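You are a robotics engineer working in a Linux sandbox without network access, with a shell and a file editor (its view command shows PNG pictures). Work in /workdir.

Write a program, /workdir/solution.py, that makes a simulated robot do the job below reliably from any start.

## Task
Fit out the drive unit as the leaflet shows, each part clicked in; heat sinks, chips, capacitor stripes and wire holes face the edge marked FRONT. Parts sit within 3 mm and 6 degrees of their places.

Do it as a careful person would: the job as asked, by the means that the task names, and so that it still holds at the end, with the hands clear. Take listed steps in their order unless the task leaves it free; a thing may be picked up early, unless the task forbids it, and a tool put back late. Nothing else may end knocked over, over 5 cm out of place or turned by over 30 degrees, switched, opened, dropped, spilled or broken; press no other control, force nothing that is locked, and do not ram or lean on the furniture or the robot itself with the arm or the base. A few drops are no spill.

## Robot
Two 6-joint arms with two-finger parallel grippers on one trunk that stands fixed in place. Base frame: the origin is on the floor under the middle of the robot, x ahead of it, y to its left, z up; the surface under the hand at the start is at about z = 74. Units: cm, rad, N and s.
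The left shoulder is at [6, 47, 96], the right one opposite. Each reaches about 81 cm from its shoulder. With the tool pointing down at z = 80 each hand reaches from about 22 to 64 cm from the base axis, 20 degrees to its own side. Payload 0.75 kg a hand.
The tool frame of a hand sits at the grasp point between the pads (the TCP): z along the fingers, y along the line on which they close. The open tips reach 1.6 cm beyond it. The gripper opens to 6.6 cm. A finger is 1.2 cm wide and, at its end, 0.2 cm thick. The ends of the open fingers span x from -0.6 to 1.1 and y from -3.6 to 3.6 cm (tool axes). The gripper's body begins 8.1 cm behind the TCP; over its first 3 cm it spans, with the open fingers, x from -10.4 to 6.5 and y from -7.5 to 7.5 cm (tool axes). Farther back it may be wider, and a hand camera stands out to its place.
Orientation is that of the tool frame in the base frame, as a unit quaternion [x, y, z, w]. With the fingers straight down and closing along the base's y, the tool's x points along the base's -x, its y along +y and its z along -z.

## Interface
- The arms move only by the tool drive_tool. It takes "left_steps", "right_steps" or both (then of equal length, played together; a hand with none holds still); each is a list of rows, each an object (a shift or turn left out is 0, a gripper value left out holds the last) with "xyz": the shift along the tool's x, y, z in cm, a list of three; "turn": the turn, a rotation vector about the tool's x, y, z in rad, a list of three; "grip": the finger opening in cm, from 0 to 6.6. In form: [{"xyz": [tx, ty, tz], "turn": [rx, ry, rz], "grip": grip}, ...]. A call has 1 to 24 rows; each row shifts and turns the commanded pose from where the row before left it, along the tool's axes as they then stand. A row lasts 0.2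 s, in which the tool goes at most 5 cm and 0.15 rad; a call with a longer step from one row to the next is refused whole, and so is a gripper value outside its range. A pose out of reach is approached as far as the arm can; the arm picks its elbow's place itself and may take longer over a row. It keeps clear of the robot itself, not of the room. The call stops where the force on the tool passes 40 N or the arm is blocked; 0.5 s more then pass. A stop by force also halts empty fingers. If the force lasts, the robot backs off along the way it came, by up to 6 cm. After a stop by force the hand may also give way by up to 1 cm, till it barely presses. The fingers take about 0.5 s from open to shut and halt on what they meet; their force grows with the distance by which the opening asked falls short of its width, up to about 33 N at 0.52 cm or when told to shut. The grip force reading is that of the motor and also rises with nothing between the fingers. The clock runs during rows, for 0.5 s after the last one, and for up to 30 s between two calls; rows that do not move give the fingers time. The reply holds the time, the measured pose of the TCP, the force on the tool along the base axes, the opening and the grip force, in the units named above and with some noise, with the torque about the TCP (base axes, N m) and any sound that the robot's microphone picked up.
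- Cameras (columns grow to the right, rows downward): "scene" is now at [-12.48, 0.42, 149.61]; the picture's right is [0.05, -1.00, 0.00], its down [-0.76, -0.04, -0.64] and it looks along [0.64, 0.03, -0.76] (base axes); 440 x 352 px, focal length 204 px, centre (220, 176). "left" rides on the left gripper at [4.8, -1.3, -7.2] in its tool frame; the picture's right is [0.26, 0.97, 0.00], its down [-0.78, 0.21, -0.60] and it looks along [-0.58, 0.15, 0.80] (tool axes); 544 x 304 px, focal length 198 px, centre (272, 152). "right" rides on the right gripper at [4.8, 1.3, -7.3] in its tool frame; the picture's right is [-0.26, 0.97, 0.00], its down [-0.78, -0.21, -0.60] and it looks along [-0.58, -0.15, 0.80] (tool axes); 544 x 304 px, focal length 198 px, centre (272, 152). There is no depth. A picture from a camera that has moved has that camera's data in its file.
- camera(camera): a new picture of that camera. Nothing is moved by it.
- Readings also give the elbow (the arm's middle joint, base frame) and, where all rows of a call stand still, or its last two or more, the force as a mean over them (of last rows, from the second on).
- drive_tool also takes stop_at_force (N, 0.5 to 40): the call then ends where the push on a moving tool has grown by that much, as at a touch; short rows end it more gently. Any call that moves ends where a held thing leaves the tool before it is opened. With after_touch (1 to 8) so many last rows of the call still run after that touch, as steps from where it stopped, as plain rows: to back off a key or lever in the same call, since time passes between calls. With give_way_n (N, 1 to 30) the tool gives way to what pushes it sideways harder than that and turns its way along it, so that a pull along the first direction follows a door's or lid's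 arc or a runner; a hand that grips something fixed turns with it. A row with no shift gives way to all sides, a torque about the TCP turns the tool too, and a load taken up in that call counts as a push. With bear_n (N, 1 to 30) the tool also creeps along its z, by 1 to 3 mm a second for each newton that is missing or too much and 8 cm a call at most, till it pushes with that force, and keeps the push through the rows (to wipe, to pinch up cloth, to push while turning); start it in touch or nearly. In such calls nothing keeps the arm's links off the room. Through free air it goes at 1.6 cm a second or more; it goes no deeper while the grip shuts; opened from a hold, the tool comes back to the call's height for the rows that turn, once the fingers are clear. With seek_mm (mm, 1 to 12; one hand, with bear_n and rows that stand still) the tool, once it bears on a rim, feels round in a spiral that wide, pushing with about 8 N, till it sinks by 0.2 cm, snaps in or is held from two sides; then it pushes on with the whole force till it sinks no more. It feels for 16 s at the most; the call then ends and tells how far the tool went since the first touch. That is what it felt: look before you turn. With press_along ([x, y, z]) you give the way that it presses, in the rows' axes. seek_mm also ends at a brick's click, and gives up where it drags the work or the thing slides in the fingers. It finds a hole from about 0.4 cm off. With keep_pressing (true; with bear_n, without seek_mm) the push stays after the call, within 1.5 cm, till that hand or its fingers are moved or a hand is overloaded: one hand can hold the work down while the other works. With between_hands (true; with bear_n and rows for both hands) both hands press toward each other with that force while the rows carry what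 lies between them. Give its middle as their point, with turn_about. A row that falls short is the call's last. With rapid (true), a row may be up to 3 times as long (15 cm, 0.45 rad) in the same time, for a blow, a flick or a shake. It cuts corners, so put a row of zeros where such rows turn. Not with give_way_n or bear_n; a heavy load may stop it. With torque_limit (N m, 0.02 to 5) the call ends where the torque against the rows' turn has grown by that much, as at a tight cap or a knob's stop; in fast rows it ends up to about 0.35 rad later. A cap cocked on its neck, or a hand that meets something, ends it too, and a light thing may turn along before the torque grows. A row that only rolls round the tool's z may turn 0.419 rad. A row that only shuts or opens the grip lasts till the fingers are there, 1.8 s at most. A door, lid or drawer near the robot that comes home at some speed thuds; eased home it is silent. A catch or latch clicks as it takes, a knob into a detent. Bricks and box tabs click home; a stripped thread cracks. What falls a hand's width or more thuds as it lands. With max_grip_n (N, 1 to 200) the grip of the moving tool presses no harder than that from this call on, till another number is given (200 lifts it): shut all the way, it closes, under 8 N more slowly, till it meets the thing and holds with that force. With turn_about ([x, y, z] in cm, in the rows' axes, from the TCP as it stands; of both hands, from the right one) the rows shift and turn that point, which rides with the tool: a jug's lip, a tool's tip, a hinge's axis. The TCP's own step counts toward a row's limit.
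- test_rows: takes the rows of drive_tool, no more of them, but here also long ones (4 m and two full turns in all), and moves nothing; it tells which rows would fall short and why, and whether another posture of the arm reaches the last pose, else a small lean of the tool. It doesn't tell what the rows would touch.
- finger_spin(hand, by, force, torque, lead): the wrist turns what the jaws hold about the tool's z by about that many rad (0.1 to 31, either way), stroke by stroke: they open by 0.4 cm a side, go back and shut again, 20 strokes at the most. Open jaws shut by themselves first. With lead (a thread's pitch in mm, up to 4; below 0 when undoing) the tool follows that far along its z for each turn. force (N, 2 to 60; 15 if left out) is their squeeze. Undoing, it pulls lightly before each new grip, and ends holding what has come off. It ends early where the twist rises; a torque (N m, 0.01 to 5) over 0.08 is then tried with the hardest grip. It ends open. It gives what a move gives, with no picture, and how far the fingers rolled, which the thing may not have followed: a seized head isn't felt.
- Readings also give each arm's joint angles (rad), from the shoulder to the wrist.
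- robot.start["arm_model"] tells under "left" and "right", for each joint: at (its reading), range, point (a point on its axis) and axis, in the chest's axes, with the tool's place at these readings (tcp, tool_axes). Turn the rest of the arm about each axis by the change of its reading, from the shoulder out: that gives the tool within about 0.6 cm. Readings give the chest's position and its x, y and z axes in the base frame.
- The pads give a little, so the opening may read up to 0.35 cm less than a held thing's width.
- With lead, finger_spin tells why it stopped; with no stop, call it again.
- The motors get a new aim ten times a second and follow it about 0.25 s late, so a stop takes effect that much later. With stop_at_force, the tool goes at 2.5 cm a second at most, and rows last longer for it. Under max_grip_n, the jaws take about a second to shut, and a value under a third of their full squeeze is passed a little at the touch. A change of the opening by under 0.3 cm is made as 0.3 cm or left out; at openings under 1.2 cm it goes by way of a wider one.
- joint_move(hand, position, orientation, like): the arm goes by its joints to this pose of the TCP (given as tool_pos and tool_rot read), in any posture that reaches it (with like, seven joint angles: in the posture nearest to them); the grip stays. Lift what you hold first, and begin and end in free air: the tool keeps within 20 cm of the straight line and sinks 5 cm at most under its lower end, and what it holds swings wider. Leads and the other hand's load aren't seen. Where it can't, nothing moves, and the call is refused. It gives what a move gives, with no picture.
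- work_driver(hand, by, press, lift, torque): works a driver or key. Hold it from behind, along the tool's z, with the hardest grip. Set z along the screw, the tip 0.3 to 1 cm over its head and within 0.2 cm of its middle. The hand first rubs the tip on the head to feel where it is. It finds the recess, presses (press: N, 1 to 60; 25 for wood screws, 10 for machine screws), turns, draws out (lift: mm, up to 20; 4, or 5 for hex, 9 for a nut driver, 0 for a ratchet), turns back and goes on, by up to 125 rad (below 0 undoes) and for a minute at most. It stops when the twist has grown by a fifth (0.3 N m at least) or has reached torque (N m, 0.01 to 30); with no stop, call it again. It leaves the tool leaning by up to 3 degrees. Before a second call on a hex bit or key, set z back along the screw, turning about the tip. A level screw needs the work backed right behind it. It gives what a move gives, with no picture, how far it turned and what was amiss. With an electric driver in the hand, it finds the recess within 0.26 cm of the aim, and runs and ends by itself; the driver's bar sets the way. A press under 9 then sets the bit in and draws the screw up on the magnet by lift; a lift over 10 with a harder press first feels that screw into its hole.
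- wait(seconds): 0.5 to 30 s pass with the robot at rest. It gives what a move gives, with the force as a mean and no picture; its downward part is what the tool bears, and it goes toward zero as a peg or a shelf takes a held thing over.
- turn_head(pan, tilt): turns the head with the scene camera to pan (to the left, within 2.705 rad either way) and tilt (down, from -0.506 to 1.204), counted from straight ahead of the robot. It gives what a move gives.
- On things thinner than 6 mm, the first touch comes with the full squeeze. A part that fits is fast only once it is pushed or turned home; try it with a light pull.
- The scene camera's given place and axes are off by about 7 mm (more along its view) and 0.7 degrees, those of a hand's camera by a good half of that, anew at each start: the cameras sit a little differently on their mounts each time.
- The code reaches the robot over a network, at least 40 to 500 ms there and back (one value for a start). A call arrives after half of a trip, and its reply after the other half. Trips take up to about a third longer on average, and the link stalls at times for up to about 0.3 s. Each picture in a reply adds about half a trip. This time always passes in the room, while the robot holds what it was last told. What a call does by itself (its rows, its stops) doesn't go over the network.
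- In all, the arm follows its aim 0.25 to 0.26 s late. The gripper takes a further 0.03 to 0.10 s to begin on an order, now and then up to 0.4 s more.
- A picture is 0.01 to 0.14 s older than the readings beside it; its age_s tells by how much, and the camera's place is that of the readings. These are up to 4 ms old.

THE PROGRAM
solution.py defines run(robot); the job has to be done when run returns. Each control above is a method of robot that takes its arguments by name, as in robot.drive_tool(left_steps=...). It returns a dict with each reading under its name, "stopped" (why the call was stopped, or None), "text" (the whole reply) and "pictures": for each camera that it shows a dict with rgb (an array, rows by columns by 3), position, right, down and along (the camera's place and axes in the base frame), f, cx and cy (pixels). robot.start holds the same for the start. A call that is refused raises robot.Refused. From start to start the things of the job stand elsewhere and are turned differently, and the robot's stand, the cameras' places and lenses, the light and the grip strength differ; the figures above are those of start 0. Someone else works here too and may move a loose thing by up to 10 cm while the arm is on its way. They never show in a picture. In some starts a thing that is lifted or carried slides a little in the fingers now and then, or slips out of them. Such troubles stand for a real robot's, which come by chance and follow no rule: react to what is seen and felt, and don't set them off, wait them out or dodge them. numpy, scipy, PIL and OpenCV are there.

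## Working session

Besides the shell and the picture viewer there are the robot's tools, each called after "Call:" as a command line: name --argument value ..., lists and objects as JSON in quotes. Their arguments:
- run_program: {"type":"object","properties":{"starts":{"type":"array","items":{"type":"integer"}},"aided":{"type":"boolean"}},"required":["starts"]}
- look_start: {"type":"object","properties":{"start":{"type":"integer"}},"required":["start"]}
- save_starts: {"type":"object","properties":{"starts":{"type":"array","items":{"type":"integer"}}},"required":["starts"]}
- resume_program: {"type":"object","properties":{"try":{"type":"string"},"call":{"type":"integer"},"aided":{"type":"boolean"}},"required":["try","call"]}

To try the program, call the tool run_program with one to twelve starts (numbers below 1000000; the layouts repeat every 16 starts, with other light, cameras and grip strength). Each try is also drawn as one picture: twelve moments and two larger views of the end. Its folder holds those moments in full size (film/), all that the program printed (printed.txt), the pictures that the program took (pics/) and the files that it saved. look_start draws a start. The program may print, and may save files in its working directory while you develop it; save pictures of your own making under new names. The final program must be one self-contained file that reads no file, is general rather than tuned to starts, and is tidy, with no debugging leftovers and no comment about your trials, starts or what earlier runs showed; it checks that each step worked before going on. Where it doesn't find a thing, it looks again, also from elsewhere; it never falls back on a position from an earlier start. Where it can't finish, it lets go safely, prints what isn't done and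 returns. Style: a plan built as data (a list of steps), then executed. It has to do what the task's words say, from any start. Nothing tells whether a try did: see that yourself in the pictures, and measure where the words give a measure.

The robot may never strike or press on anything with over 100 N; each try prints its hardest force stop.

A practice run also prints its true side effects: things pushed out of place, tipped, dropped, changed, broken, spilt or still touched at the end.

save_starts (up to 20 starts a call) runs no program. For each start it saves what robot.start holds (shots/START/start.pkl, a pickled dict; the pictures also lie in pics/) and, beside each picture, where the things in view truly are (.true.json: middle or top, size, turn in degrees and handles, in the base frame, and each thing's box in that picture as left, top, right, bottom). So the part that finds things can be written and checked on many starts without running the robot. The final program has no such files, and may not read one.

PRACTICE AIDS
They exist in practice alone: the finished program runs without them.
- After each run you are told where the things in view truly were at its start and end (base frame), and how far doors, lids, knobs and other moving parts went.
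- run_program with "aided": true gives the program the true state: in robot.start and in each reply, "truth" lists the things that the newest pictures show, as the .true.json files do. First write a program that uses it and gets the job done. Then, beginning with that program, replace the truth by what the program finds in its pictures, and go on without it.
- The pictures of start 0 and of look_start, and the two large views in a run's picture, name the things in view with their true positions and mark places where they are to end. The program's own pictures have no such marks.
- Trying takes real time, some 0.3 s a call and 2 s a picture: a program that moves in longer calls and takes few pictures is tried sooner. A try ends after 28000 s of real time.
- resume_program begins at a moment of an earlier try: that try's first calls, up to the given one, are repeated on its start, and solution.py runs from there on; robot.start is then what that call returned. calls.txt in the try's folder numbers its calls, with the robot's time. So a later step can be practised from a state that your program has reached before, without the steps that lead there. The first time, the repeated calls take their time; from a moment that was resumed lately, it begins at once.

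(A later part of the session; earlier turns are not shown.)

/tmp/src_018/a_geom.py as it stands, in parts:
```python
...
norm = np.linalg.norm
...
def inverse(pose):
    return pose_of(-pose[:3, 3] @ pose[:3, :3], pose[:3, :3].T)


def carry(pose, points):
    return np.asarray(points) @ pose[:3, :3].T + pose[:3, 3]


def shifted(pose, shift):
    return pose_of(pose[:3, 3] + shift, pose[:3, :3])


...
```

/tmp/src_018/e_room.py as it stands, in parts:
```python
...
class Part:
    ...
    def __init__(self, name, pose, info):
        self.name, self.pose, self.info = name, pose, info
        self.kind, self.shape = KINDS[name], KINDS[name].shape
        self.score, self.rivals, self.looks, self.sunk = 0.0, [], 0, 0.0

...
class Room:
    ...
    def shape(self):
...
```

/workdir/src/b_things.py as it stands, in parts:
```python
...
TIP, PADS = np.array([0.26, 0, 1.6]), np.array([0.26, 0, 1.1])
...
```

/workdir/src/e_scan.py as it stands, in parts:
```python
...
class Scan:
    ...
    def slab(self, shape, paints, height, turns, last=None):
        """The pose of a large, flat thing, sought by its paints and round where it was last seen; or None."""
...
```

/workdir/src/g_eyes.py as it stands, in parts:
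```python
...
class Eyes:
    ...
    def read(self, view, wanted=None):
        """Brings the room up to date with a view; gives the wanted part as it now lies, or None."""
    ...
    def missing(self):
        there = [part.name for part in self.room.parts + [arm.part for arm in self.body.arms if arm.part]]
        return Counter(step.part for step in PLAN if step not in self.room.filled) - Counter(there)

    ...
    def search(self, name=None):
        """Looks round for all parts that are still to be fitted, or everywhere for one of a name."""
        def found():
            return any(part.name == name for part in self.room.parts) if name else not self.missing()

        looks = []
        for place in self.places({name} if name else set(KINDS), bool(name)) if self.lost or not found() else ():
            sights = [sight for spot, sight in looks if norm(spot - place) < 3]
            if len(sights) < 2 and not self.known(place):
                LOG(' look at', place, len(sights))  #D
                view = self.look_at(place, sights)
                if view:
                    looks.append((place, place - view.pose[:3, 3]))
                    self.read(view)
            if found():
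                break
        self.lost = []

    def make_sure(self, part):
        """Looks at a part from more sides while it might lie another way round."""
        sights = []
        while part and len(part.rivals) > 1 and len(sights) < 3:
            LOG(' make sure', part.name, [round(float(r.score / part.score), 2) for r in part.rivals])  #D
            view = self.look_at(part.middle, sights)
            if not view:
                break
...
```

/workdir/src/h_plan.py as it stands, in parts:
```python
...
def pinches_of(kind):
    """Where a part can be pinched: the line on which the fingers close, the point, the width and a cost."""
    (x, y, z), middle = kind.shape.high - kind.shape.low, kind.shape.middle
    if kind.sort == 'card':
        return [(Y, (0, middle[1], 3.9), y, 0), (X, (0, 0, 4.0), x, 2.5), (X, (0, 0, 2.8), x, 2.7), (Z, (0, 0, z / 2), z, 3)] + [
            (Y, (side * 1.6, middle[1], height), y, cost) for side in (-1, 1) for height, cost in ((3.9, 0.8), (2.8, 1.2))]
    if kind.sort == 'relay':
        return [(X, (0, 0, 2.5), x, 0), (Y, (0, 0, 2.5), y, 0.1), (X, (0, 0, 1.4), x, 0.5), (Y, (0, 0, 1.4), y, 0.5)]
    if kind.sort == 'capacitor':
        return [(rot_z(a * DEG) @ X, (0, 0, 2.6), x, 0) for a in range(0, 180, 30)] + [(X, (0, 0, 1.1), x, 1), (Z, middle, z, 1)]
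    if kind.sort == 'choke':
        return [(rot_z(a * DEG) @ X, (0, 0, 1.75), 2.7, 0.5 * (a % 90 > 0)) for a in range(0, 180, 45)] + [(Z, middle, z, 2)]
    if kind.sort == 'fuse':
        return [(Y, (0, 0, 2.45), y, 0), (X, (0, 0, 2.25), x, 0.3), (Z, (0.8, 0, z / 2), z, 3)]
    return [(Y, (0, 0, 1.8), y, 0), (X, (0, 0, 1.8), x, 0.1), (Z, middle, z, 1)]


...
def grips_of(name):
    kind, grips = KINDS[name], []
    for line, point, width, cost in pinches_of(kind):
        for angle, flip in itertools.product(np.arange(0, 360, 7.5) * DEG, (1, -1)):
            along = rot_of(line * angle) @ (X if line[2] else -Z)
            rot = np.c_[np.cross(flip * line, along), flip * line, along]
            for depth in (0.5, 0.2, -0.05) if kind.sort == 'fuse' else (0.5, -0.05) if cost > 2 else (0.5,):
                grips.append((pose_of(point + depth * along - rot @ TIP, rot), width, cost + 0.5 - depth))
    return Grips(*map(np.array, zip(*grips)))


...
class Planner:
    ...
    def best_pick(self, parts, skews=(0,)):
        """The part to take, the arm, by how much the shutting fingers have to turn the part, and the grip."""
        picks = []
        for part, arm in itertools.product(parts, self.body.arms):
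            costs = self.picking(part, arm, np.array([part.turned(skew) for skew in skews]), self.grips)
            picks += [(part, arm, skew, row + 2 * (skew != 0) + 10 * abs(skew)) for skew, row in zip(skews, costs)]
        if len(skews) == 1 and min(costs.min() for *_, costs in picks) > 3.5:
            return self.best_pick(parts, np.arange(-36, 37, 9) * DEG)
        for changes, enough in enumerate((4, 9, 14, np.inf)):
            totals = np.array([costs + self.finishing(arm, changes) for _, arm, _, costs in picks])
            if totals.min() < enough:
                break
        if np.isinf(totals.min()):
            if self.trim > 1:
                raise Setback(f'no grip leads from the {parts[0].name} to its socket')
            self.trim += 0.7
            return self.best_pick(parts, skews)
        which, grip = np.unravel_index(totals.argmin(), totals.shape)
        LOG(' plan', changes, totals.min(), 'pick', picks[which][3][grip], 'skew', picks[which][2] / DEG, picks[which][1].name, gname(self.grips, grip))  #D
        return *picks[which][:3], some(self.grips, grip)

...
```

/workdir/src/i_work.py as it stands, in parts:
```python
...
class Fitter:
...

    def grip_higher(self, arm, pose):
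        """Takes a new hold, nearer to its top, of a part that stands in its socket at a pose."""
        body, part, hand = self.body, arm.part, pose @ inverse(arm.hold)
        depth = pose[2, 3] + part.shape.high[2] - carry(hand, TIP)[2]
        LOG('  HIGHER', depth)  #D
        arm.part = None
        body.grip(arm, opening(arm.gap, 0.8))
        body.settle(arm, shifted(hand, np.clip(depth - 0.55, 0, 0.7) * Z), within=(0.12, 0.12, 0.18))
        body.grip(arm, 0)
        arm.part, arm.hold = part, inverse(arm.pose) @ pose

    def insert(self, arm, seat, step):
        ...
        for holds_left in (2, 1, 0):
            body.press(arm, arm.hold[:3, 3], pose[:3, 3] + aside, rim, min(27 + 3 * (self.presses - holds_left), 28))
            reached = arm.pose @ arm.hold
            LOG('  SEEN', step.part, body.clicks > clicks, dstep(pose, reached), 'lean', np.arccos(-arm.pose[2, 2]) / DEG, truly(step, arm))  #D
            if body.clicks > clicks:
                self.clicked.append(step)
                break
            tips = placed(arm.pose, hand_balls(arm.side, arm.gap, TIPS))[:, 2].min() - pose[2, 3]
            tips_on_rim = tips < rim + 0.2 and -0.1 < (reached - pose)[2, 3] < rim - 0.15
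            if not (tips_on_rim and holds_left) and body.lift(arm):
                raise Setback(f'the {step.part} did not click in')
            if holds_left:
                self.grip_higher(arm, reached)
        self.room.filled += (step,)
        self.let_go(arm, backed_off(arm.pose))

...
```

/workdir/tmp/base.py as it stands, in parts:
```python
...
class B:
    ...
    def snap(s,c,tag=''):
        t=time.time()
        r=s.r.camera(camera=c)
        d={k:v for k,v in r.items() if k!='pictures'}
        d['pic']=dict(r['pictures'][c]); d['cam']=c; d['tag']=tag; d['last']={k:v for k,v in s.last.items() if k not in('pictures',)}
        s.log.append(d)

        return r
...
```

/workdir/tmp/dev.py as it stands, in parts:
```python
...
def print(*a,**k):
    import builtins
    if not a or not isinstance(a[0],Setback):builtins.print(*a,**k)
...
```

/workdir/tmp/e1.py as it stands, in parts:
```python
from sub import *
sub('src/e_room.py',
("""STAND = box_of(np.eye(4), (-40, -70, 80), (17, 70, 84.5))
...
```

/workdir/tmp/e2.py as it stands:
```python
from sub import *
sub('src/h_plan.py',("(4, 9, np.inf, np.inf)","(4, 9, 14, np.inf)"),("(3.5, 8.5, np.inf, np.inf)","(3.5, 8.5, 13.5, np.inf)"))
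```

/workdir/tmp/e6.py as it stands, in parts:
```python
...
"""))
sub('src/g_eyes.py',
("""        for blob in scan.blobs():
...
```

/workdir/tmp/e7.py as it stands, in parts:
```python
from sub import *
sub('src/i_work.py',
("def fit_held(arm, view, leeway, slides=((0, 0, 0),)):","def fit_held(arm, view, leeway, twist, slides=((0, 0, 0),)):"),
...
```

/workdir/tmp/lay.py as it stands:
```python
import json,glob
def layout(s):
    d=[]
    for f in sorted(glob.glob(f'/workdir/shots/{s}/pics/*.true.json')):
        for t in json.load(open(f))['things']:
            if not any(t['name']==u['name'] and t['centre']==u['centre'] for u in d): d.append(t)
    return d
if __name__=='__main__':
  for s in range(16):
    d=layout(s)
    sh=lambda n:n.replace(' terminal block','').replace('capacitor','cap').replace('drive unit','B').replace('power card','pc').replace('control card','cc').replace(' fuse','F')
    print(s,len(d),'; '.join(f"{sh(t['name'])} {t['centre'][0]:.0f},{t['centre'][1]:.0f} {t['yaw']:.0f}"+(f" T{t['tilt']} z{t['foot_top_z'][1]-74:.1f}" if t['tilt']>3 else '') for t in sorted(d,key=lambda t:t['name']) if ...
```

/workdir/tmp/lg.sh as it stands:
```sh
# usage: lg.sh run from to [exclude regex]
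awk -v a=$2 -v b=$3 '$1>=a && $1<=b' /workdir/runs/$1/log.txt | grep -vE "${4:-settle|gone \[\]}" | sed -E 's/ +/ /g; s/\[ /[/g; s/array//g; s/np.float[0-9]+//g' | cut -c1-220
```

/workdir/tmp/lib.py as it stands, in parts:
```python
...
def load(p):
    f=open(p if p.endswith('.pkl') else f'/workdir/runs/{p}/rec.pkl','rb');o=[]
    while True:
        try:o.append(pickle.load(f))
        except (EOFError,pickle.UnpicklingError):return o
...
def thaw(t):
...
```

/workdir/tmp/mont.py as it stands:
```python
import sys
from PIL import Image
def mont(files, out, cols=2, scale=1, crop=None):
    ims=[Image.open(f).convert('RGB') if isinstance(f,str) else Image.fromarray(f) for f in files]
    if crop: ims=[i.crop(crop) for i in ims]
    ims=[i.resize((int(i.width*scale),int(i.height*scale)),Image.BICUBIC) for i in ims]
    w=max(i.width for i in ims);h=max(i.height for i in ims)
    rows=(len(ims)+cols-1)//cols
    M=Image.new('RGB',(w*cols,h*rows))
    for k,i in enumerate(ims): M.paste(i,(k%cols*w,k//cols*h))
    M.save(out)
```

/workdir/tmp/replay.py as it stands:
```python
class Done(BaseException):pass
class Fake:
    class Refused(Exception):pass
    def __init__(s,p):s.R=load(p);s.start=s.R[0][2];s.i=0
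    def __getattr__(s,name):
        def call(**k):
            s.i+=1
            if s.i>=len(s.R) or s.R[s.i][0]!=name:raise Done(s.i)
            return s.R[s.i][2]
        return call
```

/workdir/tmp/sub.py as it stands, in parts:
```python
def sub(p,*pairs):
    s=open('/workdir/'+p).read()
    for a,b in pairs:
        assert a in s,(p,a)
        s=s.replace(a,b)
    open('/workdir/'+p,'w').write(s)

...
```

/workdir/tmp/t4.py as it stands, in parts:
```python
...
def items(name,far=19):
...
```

View /workdir/tmp/a.png

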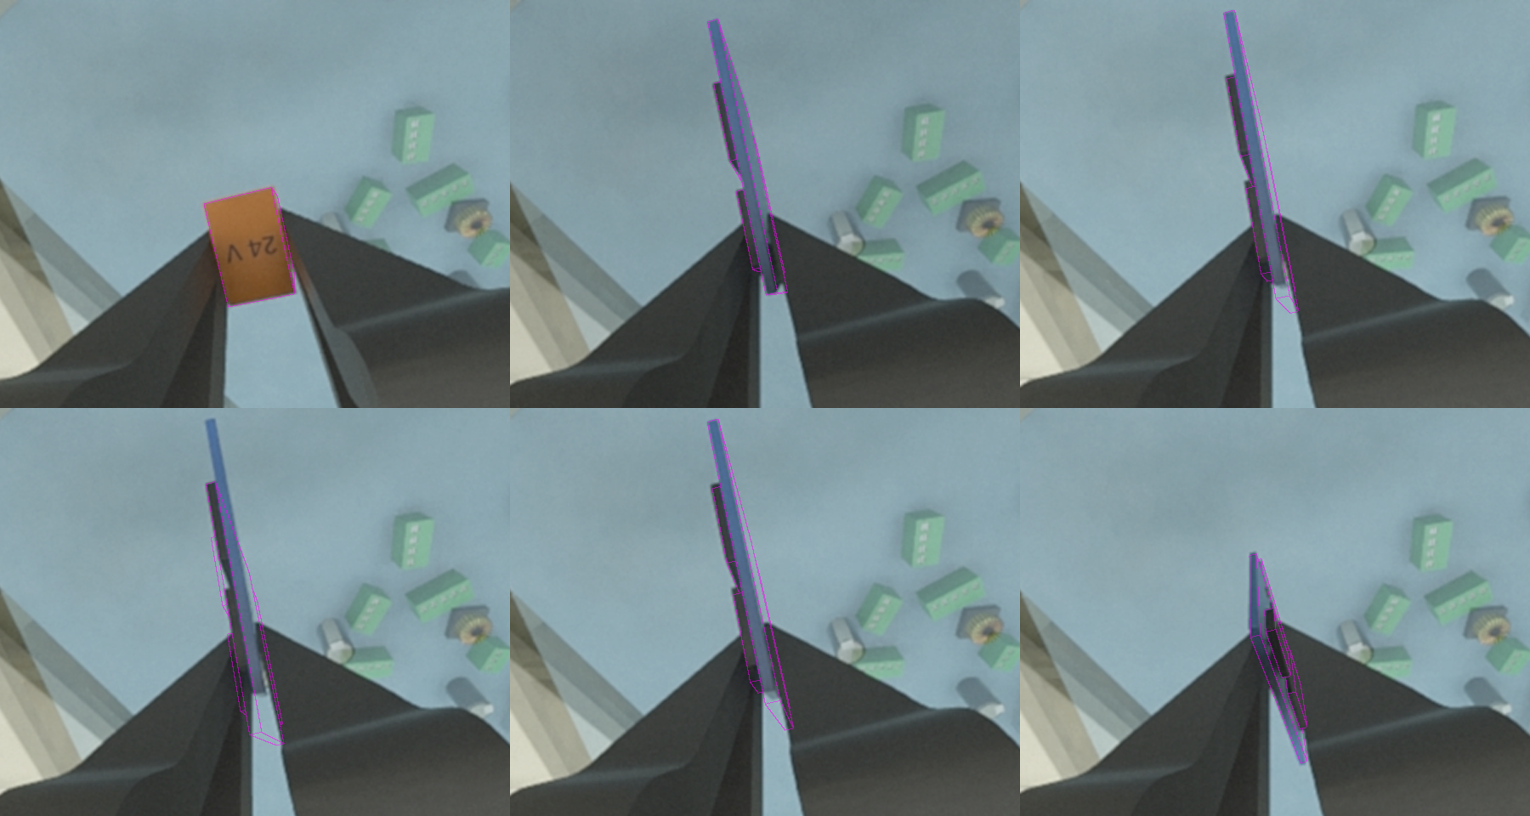

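```bash
cd /workdir && cat > tmp/st.py <<'EOF'
exec(open('/workdir/tmp/lib.py').read())
import re
rows=[]
for d in sorted(sum([glob.glob(f'/workdir/runs/{p}_start*') for p in sys.argv[1:]],[])):
    S=load(d+'/snap.pkl');first=True
    for l in open(d+'/log.txt'):
        if 'STEP' in l:first=True
        if 'SEEN' not in l:continue
        n=int(l.split()[0]);s=[x for x in S if x[0]<n][-1][1]
        a=[{k:thaw(v) for k,v in x.items()} for x in s[3:]];a=[x for x in a if x['part']][0]
        g=inverse(a['hold']);p=carry(g,PADS);lean=float(l.split('lean')[1].split()[0])
        rows.append((a['part'].name,'True' in l,first,lean,norm(p[:2]),'XYZ'[np.abs(g[:3,1]).argmax()],p[2],d[-11:],n));first=False
for nm in ('power','control','relay','capac','choke','fuse','block'):
    r=[x for x in rows if nm in x[0] and x[2]];print(nm,len(r),'first fails',sum(not x[1] for x in r),'offcentre>1:',[(int(x[1]),round(x[4],1)) for x in r if x[4]>1], 'lean>45:',sum(x[3]>45 for x in r))
    for x in r:
        if not x[1]:print('    ',x[0],'lean %.0f off %.1f %s h %.1f'%x[3:7],x[7:])
EOF
python3 tmp/st.py 016 018 | sed 's/np.float64//g'
```

```text
power 55 first fails 2 offcentre>1: [(1, (1.8)), (1, (1.6)), (1, (1.7)), (1, (1.7)), (1, (1.6)), (1, (1.6)), (1, (1.8)), (1, (1.8)), (1, (1.7)), (1, (1.5)), (1, (1.6)), (1, (1.7)), (1, (1.6))] lean>45: 5
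     power card lean 39 off 0.5 Y h 4.1 ('016_start15', 172)
     power card lean 48 off 0.3 X h 4.5 ('/016_start9', 118)
control 19 first fails 2 offcentre>1: [(1, (1.4)), (1, (1.6)), (1, (1.6)), (1, (1.5)), (0, (1.6)), (1, (1.5)), (1, (1.5)), (1, (1.5)), (0, (1.6)), (1, (1.6)), (1, (1.5)), (1, (1.6))] lean>45: 1
     control card lean 43 off 1.6 Y h 2.7 ('/016_start2', 219)
     control card lean 46 off 1.6 Y h 2.8 ('018_start21', 221)
relay 55 first fails 3 offcentre>1: [] lean>45: 5
     relay lean 45 off 0.6 X h 2.9 ('016_start12', 313)
     relay lean 21 off 0.4 X h 1.8 ('/016_start5', 400)
     relay lean 7 off 0.2 X h 2.9 ('018_start26', 300)
capac 38 first fails 0 offcentre>1: [] lean>45: 0
choke 38 first fails 0 offcentre>1: [] lean>45: 0
fuse 57 first fails 2 offcentre>1: [] lean>45: 16
     red fuse lean 44 off 0.4 X h 2.7 ('016_start14', 582)
     red fuse lean 48 off 0.4 X h 2.6 ('018_start26', 662)
block 76 first fails 0 offcentre>1: [] lean>45: 0
```

```bash
cd /workdir && sh tmp/lg.sh 018_start16 544 572 'press|gone|tray|blob|board|hold' | cut -c1-150; echo; sh tmp/lg.sh 018_start39 522 546 'press|gone|tray|blob|board|hold' | cut -c1-150; echo; sh tmp/lg.sh 018_start26 640 690 'gone|tray|blob|board|hold' | cut -c1-150; python3 - <<'EOF'
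exec(open('/workdir/tmp/lib.py').read())
R=load('018_start26');last=None
for i,r in enumerate(R):
    b=[t for t in r[2].get('truth',[]) if t['name']=='drive unit']
    if b:
        c=np.array(b[0]['centre'])
        if last is None or norm(c-last)>0.15:print(i,c);last=c
EOF
```

```text
544 883 SEEN blue fuse True [-0.09 0.09 0.06 0.07 0.75 0.39] lean 1.8 [('true', ([-0.08, -0.17, 0.05]), 0.0, 1)]
546 887 STEP Step(part='red fuse', x=-6.2, y=-2.5) cpu 42.3
546 887 plan 1 4.95 pick 0.44 skew 0.0 left close[-1. 0. 0.] along[0. -0.99 0.13] tip[0. 0. 2.2]
549 895 wanted ('red fuse', 0.92, 4.5, ([0.67, 0.01, -0.41, -1.45, -0.18, 0.83]), 1)
549 895 cost 0.44 0.53 sunk -0.1
550 898 settle [0.11 0.12 -0.37] [0.03 0. -0.13]
551 899 settle [0.09 -0.06 -0.33] [0.02 0.02 -0.13]
551 899 settle [0.09 -0.23 -2.62] [0.02 0.02 -0.13]
552 901 settle [-0.01 0.18 0.03] [-0.22 -0.27 0.24]
553 902 settle [-0.04 -0.11 0.15] [-0.17 -0.18 0.41]
554 903 settle [0.13 -0.12 0.21] [0.26 -0.11 0.12]
555 904 settle [0.05 0.1 -0.1 ] [-0.03 -0.12 -0.16]
556 905 shut 0.0 2.84 [0.01 -0.12 -0.13 0.2 0.15 -0.13]
557 907 SETBACK the fingers missed the red fuse
558 909 plan 1 5.24 pick 0.53 skew 0.0 left close[-1. 0. 0.] along[0. -0.99 0.13] tip[0. 0. 2.2]
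560 912 wanted ('red fuse', 0.91, 4.4, ([0.1 , 0.11, 0. , -0.44, 0.08, 0.82]), 1)
560 912 cost 0.53 0.59 sunk -0.11
561 915 settle [-0. 0.15 -0.37] [0.32 -0.17 -0.04]
561 915 settle [0.01 -0.03 -2.66] [0.32 -0.17 -0.04]
562 917 settle [-0.07 0.01 -0.01] [0.11 0.04 0.08]
563 918 shut 2.78 2.84 [-0.02 0.13 -0.07 0.25 0.31 -0.09]
566 922 move 1 3.73 126
566 922 meeting 0.8 [31.44 16. 85.95]
570 933 offered 0.85 [-0.23 0.36 0.22 -0.57 0.25 -0.14]
571 935 settle [0.09 -0.23 -0.06] [-0.07 0.1 0.28]
572 935 offered 0.81 [0.07 -0.05 0.1 -0.31 0.01 -0.13]

523 800 STEP Step(part='yellow fuse', x=-1.4, y=-2.5) cpu 43.16
523 800 plan 1 7.85 pick 3.33 skew 0.0 left close[-1. 0. 0.] along[0. -0.99 0.13] tip[0. 0. 2.2]
526 810 wanted ('yellow fuse', 0.91, 4.4, ([-0.03, 0.18, 0.25, -0.79, -0.04, -1.1 ]), 1)
526 810 cost 3.33 3.16 sunk 0.51
527 813 settle [-0.02 0.08 -0.39] [-0.04 0.13 0.4 ]
527 813 settle [-0.2 0.35 -2.67] [-0.04 0.13 0.4 ]
528 815 touch 9.0 0.37
529 817 settle [-0.11 0.05 0.05] [-0.15 -0.08 0.04]
530 818 settle [-0.06 0.04 0.01] [0.07 -0.05 0.07]
531 819 shut 0.0 2.84 [0.07 -0.49 -0.06 0.01 0.16 0.18]
532 820 SETBACK the fingers missed the yellow fuse
533 822 plan 1 6.83 pick 2.43 skew 0.0 left close[-1. 0. 0.] along[0. -0.97 0.26] tip[0. -0.2 2.3]
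535 826 wanted ('yellow fuse', 0.91, 3.8, ([0.14, -0.55, -0.03, 0.8 , -0.02, 0.87]), 2)
535 826 make sure yellow fuse [1.0, 0.91]
537 829 wanted ('yellow fuse', 0.95, 4.2, ([0.2 , -0.65, 0.04, -1.6 , -0.57, 0.69]), 1)
537 829 plan 1 6.44 pick 1.95 skew 0.0 left close[-1. 0. 0.] along[0. -0.97 0.26] tip[0. -0.2 2.3]
539 834 wanted ('yellow fuse', 0.9, 3.8, ([0.09, -0.53, -0.04, 1.2 , 0.66, 0.52]), 2)
539 834 cost 1.95 1.56 sunk 0.61
540 836 settle [0.05 0.1 -0.35] [0.15 -0.34 0.03]
540 836 settle [-0.26 0.31 -2.61] [0.15 -0.34 0.03]
541 838 settle [-0.04 0.01 -0.08] [-0.08 -0.04 0.13]
542 840 shut 2.81 2.84 [-0. -0.08 -0.06 0.23 0.21 -0.06]
545 843 move 1 3.72 108
545 843 meeting 0.9 [45.44 12.97 85.75]

640 973 settle [-0.02 -0.01 -0.15] [1.7 0.82 -0.2 ]
640 973 over [0.04 -0. 2.15 0.82 0.91 -1.45]
641 974 press [0.01 -0.23 2.11] load 0.0 0.0 0.22
642 975 press [-0.09 -0.09 1.95] load 0.44 0.7 0.22
643 976 press [-0.09 0.07 1.69] load 0.18 0.6 0.22
644 977 press [0.03 -0.05 1.5 ] load 0.35 0.7 0.22
645 978 press [-0.07 0.13 1.17] load 0.0 1.4 0.22
646 980 press [-0.06 0.06 1.11] load 0.0 0.5 0.04
647 981 press [0.05 -0.08 1.08] load 1.39 4.2 0.22
648 982 press [0.01 -0.06 1.03] load 2.61 3.6 0.22
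649 983 press [-0.02 -0.05 1.02] load 4.14 4.4 0.22
650 984 press [-0.03 -0.04 1.01] load 6.21 7.2 0.3
651 985 press [-0.02 -0.04 1.01] load 9.2 9.2 0.45
652 986 press [-0.01 -0.03 1.01] load 12.49 13.9 0.45
653 987 press [-0.01 -0.03 1. ] load 15.74 17.0 0.45
654 988 press [-0.02 -0.01 0.99] load 18.93 20.0 0.45
655 990 press [-0.02 -0.02 0.99] load 19.5 19.5 0.45
656 991 press [-0.12 0.05 0.9 ] load 19.1 19.1 0.45
657 992 press [-0.22 0.07 0.52] load 16.8 16.8 0.45
658 993 press [-0.22 0.06 0.43] load 19.43 24.7 0.45
659 994 press [-0.19 0.04 0.37] load 22.23 25.5 0.45
660 995 press [-0.18 0.04 0.34] load 25.34 26.3 0.45
662 996 SEEN red fuse False [-0.05 0.22 0.26 2.68 1.87 -2.91] lean 48.23 [('true', ([-0.07, -0.25, 0.35]), -1.0, 4)]
668 1006 HIGHER 1.19
669 1007 settle [0.27 -0.27 0.22] [-0.94 0.86 -0.48]
670 1008 settle [0.1 -0.09 0.43] [0.58 1.51 -0.49]
671 1008 settle [-0.03 -0.03 0.34] [0.87 1.21 -0.38]
672 1009 settle [0.02 -0.1 0.14] [0.46 1.15 -0.05]
674 1012 press [-0.23 0.02 0.29] load 0.0 -0.8 0.3
675 1013 press [-0.24 0.02 0.3 ] load 0.0 -1.9 0.3
676 1014 press [-0.24 0. 0.32] load 0.0 -2.1 0.3
677 1015 press [-0.25 0.04 0.32] load 0.0 -1.8 0.3
678 1016 press [-0.22 0. 0.38] load 0.0 -2.3 0.3
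679 1017 press [-0.26 0.03 0.38] load 0.0 -1.5 0.3
680 1018 press [-0.24 0. 0.42] load 0.7 0.7 0.3
681 1019 press [-0.22 0.01 0.42] load 2.3 2.3 0.3
682 1020 press [-0.25 0.03 0.38] load 2.2 2.2 0.3
683 1022 press [-0.23 0.03 0.38] load 3.2 3.2 0.3
684 1023 press [-0.23 0.08 0.35] load 4.3 4.3 0.3
685 1024 press [-0.24 0.09 0.34] load 5.8 5.8 0.3
686 1025 press [-0.26 0.11 0.21] load 7.3 7.3 0.45
687 1026 press [-0.26 0.09 0.11] load 9.83 10.8 0.45
688 1027 press [-0.27 0.09 0.08] load 12.4 12.4 0.45
689 1028 press [-0.22 0.1 -0.03] load 14.4 14.4 0.45
690 1030 << ['heard: snap']
690 1030 press [-0.3 0.14 -0.41] load 12.6 12.6 0.45
0 [43.3 -4.8 76. ]
663 [43.  -4.5 76. ]
664 [42.9 -4.3 76. ]
```

```bash
cd /workdir && cat > tmp/e8.py <<'EOF'
from sub import *
sub('src/h_plan.py',
("((3.9, 0.8), (2.8, 1.2))","((3.9, 0.8), (2.8, 1.9))"),
("cost + 0.5 - depth))","cost + 4.5 * (0.5 - depth) ** 2))"),
("""            if self.trim > 1:
                raise""","""            if self.trim > 1:
                for part in parts:
                    part.hopeless = True
                raise"""))
sub('src/e_room.py',
("self.score, self.rivals, self.looks, self.sunk = 0.0, [], 0, 0.0","self.score, self.rivals, self.looks, self.sunk, self.hopeless = 0.0, [], 0, 0.0, False"))
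sub('src/g_eyes.py',
("""        there = [part.name for part in self.room.parts + [arm.part for arm in self.body.arms if arm.part]]
""","""        there = [part.name for part in self.room.parts + [arm.part for arm in self.body.arms] if part and not part.hopeless]
"""),
("any(part.name == name for part in self.room.parts) if name","any(part.name == name and not part.hopeless for part in self.room.parts) if name"),
("""        self.lost = []

    def make_sure(self, part):
        \"\"\"Looks at a part from more sides while it might lie another way round.\"\"\"
        sights = []
        while part and len(part.rivals) > 1 and len(sights) < 3:
""","""        self.lost = []
        for part in [part for part in self.room.parts if part.name == name and not found()]:
            self.make_sure(part)

    def make_sure(self, part):
        \"\"\"Looks at a part from more sides while it might lie another way than is thought.\"\"\"
        sights = []
        while part in self.room.parts and (len(part.rivals) > 1 or part.hopeless) and len(sights) < 3:
"""))
sub('src/i_work.py',
("""                self.grip_higher(arm, reached)
""","""                self.grip_higher(arm, reached[2, 3])
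"""),
("""    def grip_higher(self, arm, pose):
        \"\"\"Takes a new hold, nearer to its top, of a part that stands in its socket at a pose.\"\"\"
        body, part, hand = self.body, arm.part, pose @ inverse(arm.hold)
        depth = pose[2, 3] + part.shape.high[2] - carry(hand, TIP)[2]
""","""    def grip_higher(self, arm, foot):
        \"\"\"Takes a new hold, nearer to its top, of a part that stands in its socket with its foot at this height.\"\"\"
        body, part, hand = self.body, arm.part, shifted(arm.pose, (foot - (arm.pose @ arm.hold)[2, 3]) * Z)
        pose, depth = hand @ arm.hold, foot + part.shape.high[2] - carry(hand, TIP)[2]
"""),
("tips < rim + 0.2 and","tips < rim + 0.3 and"))
EOF
PYTHONPATH=tmp python3 tmp/e8.py && sh tmp/mk.sh && python3 -c "import solution" && cp -r src /tmp/src_019
```

```text
(no output)
```

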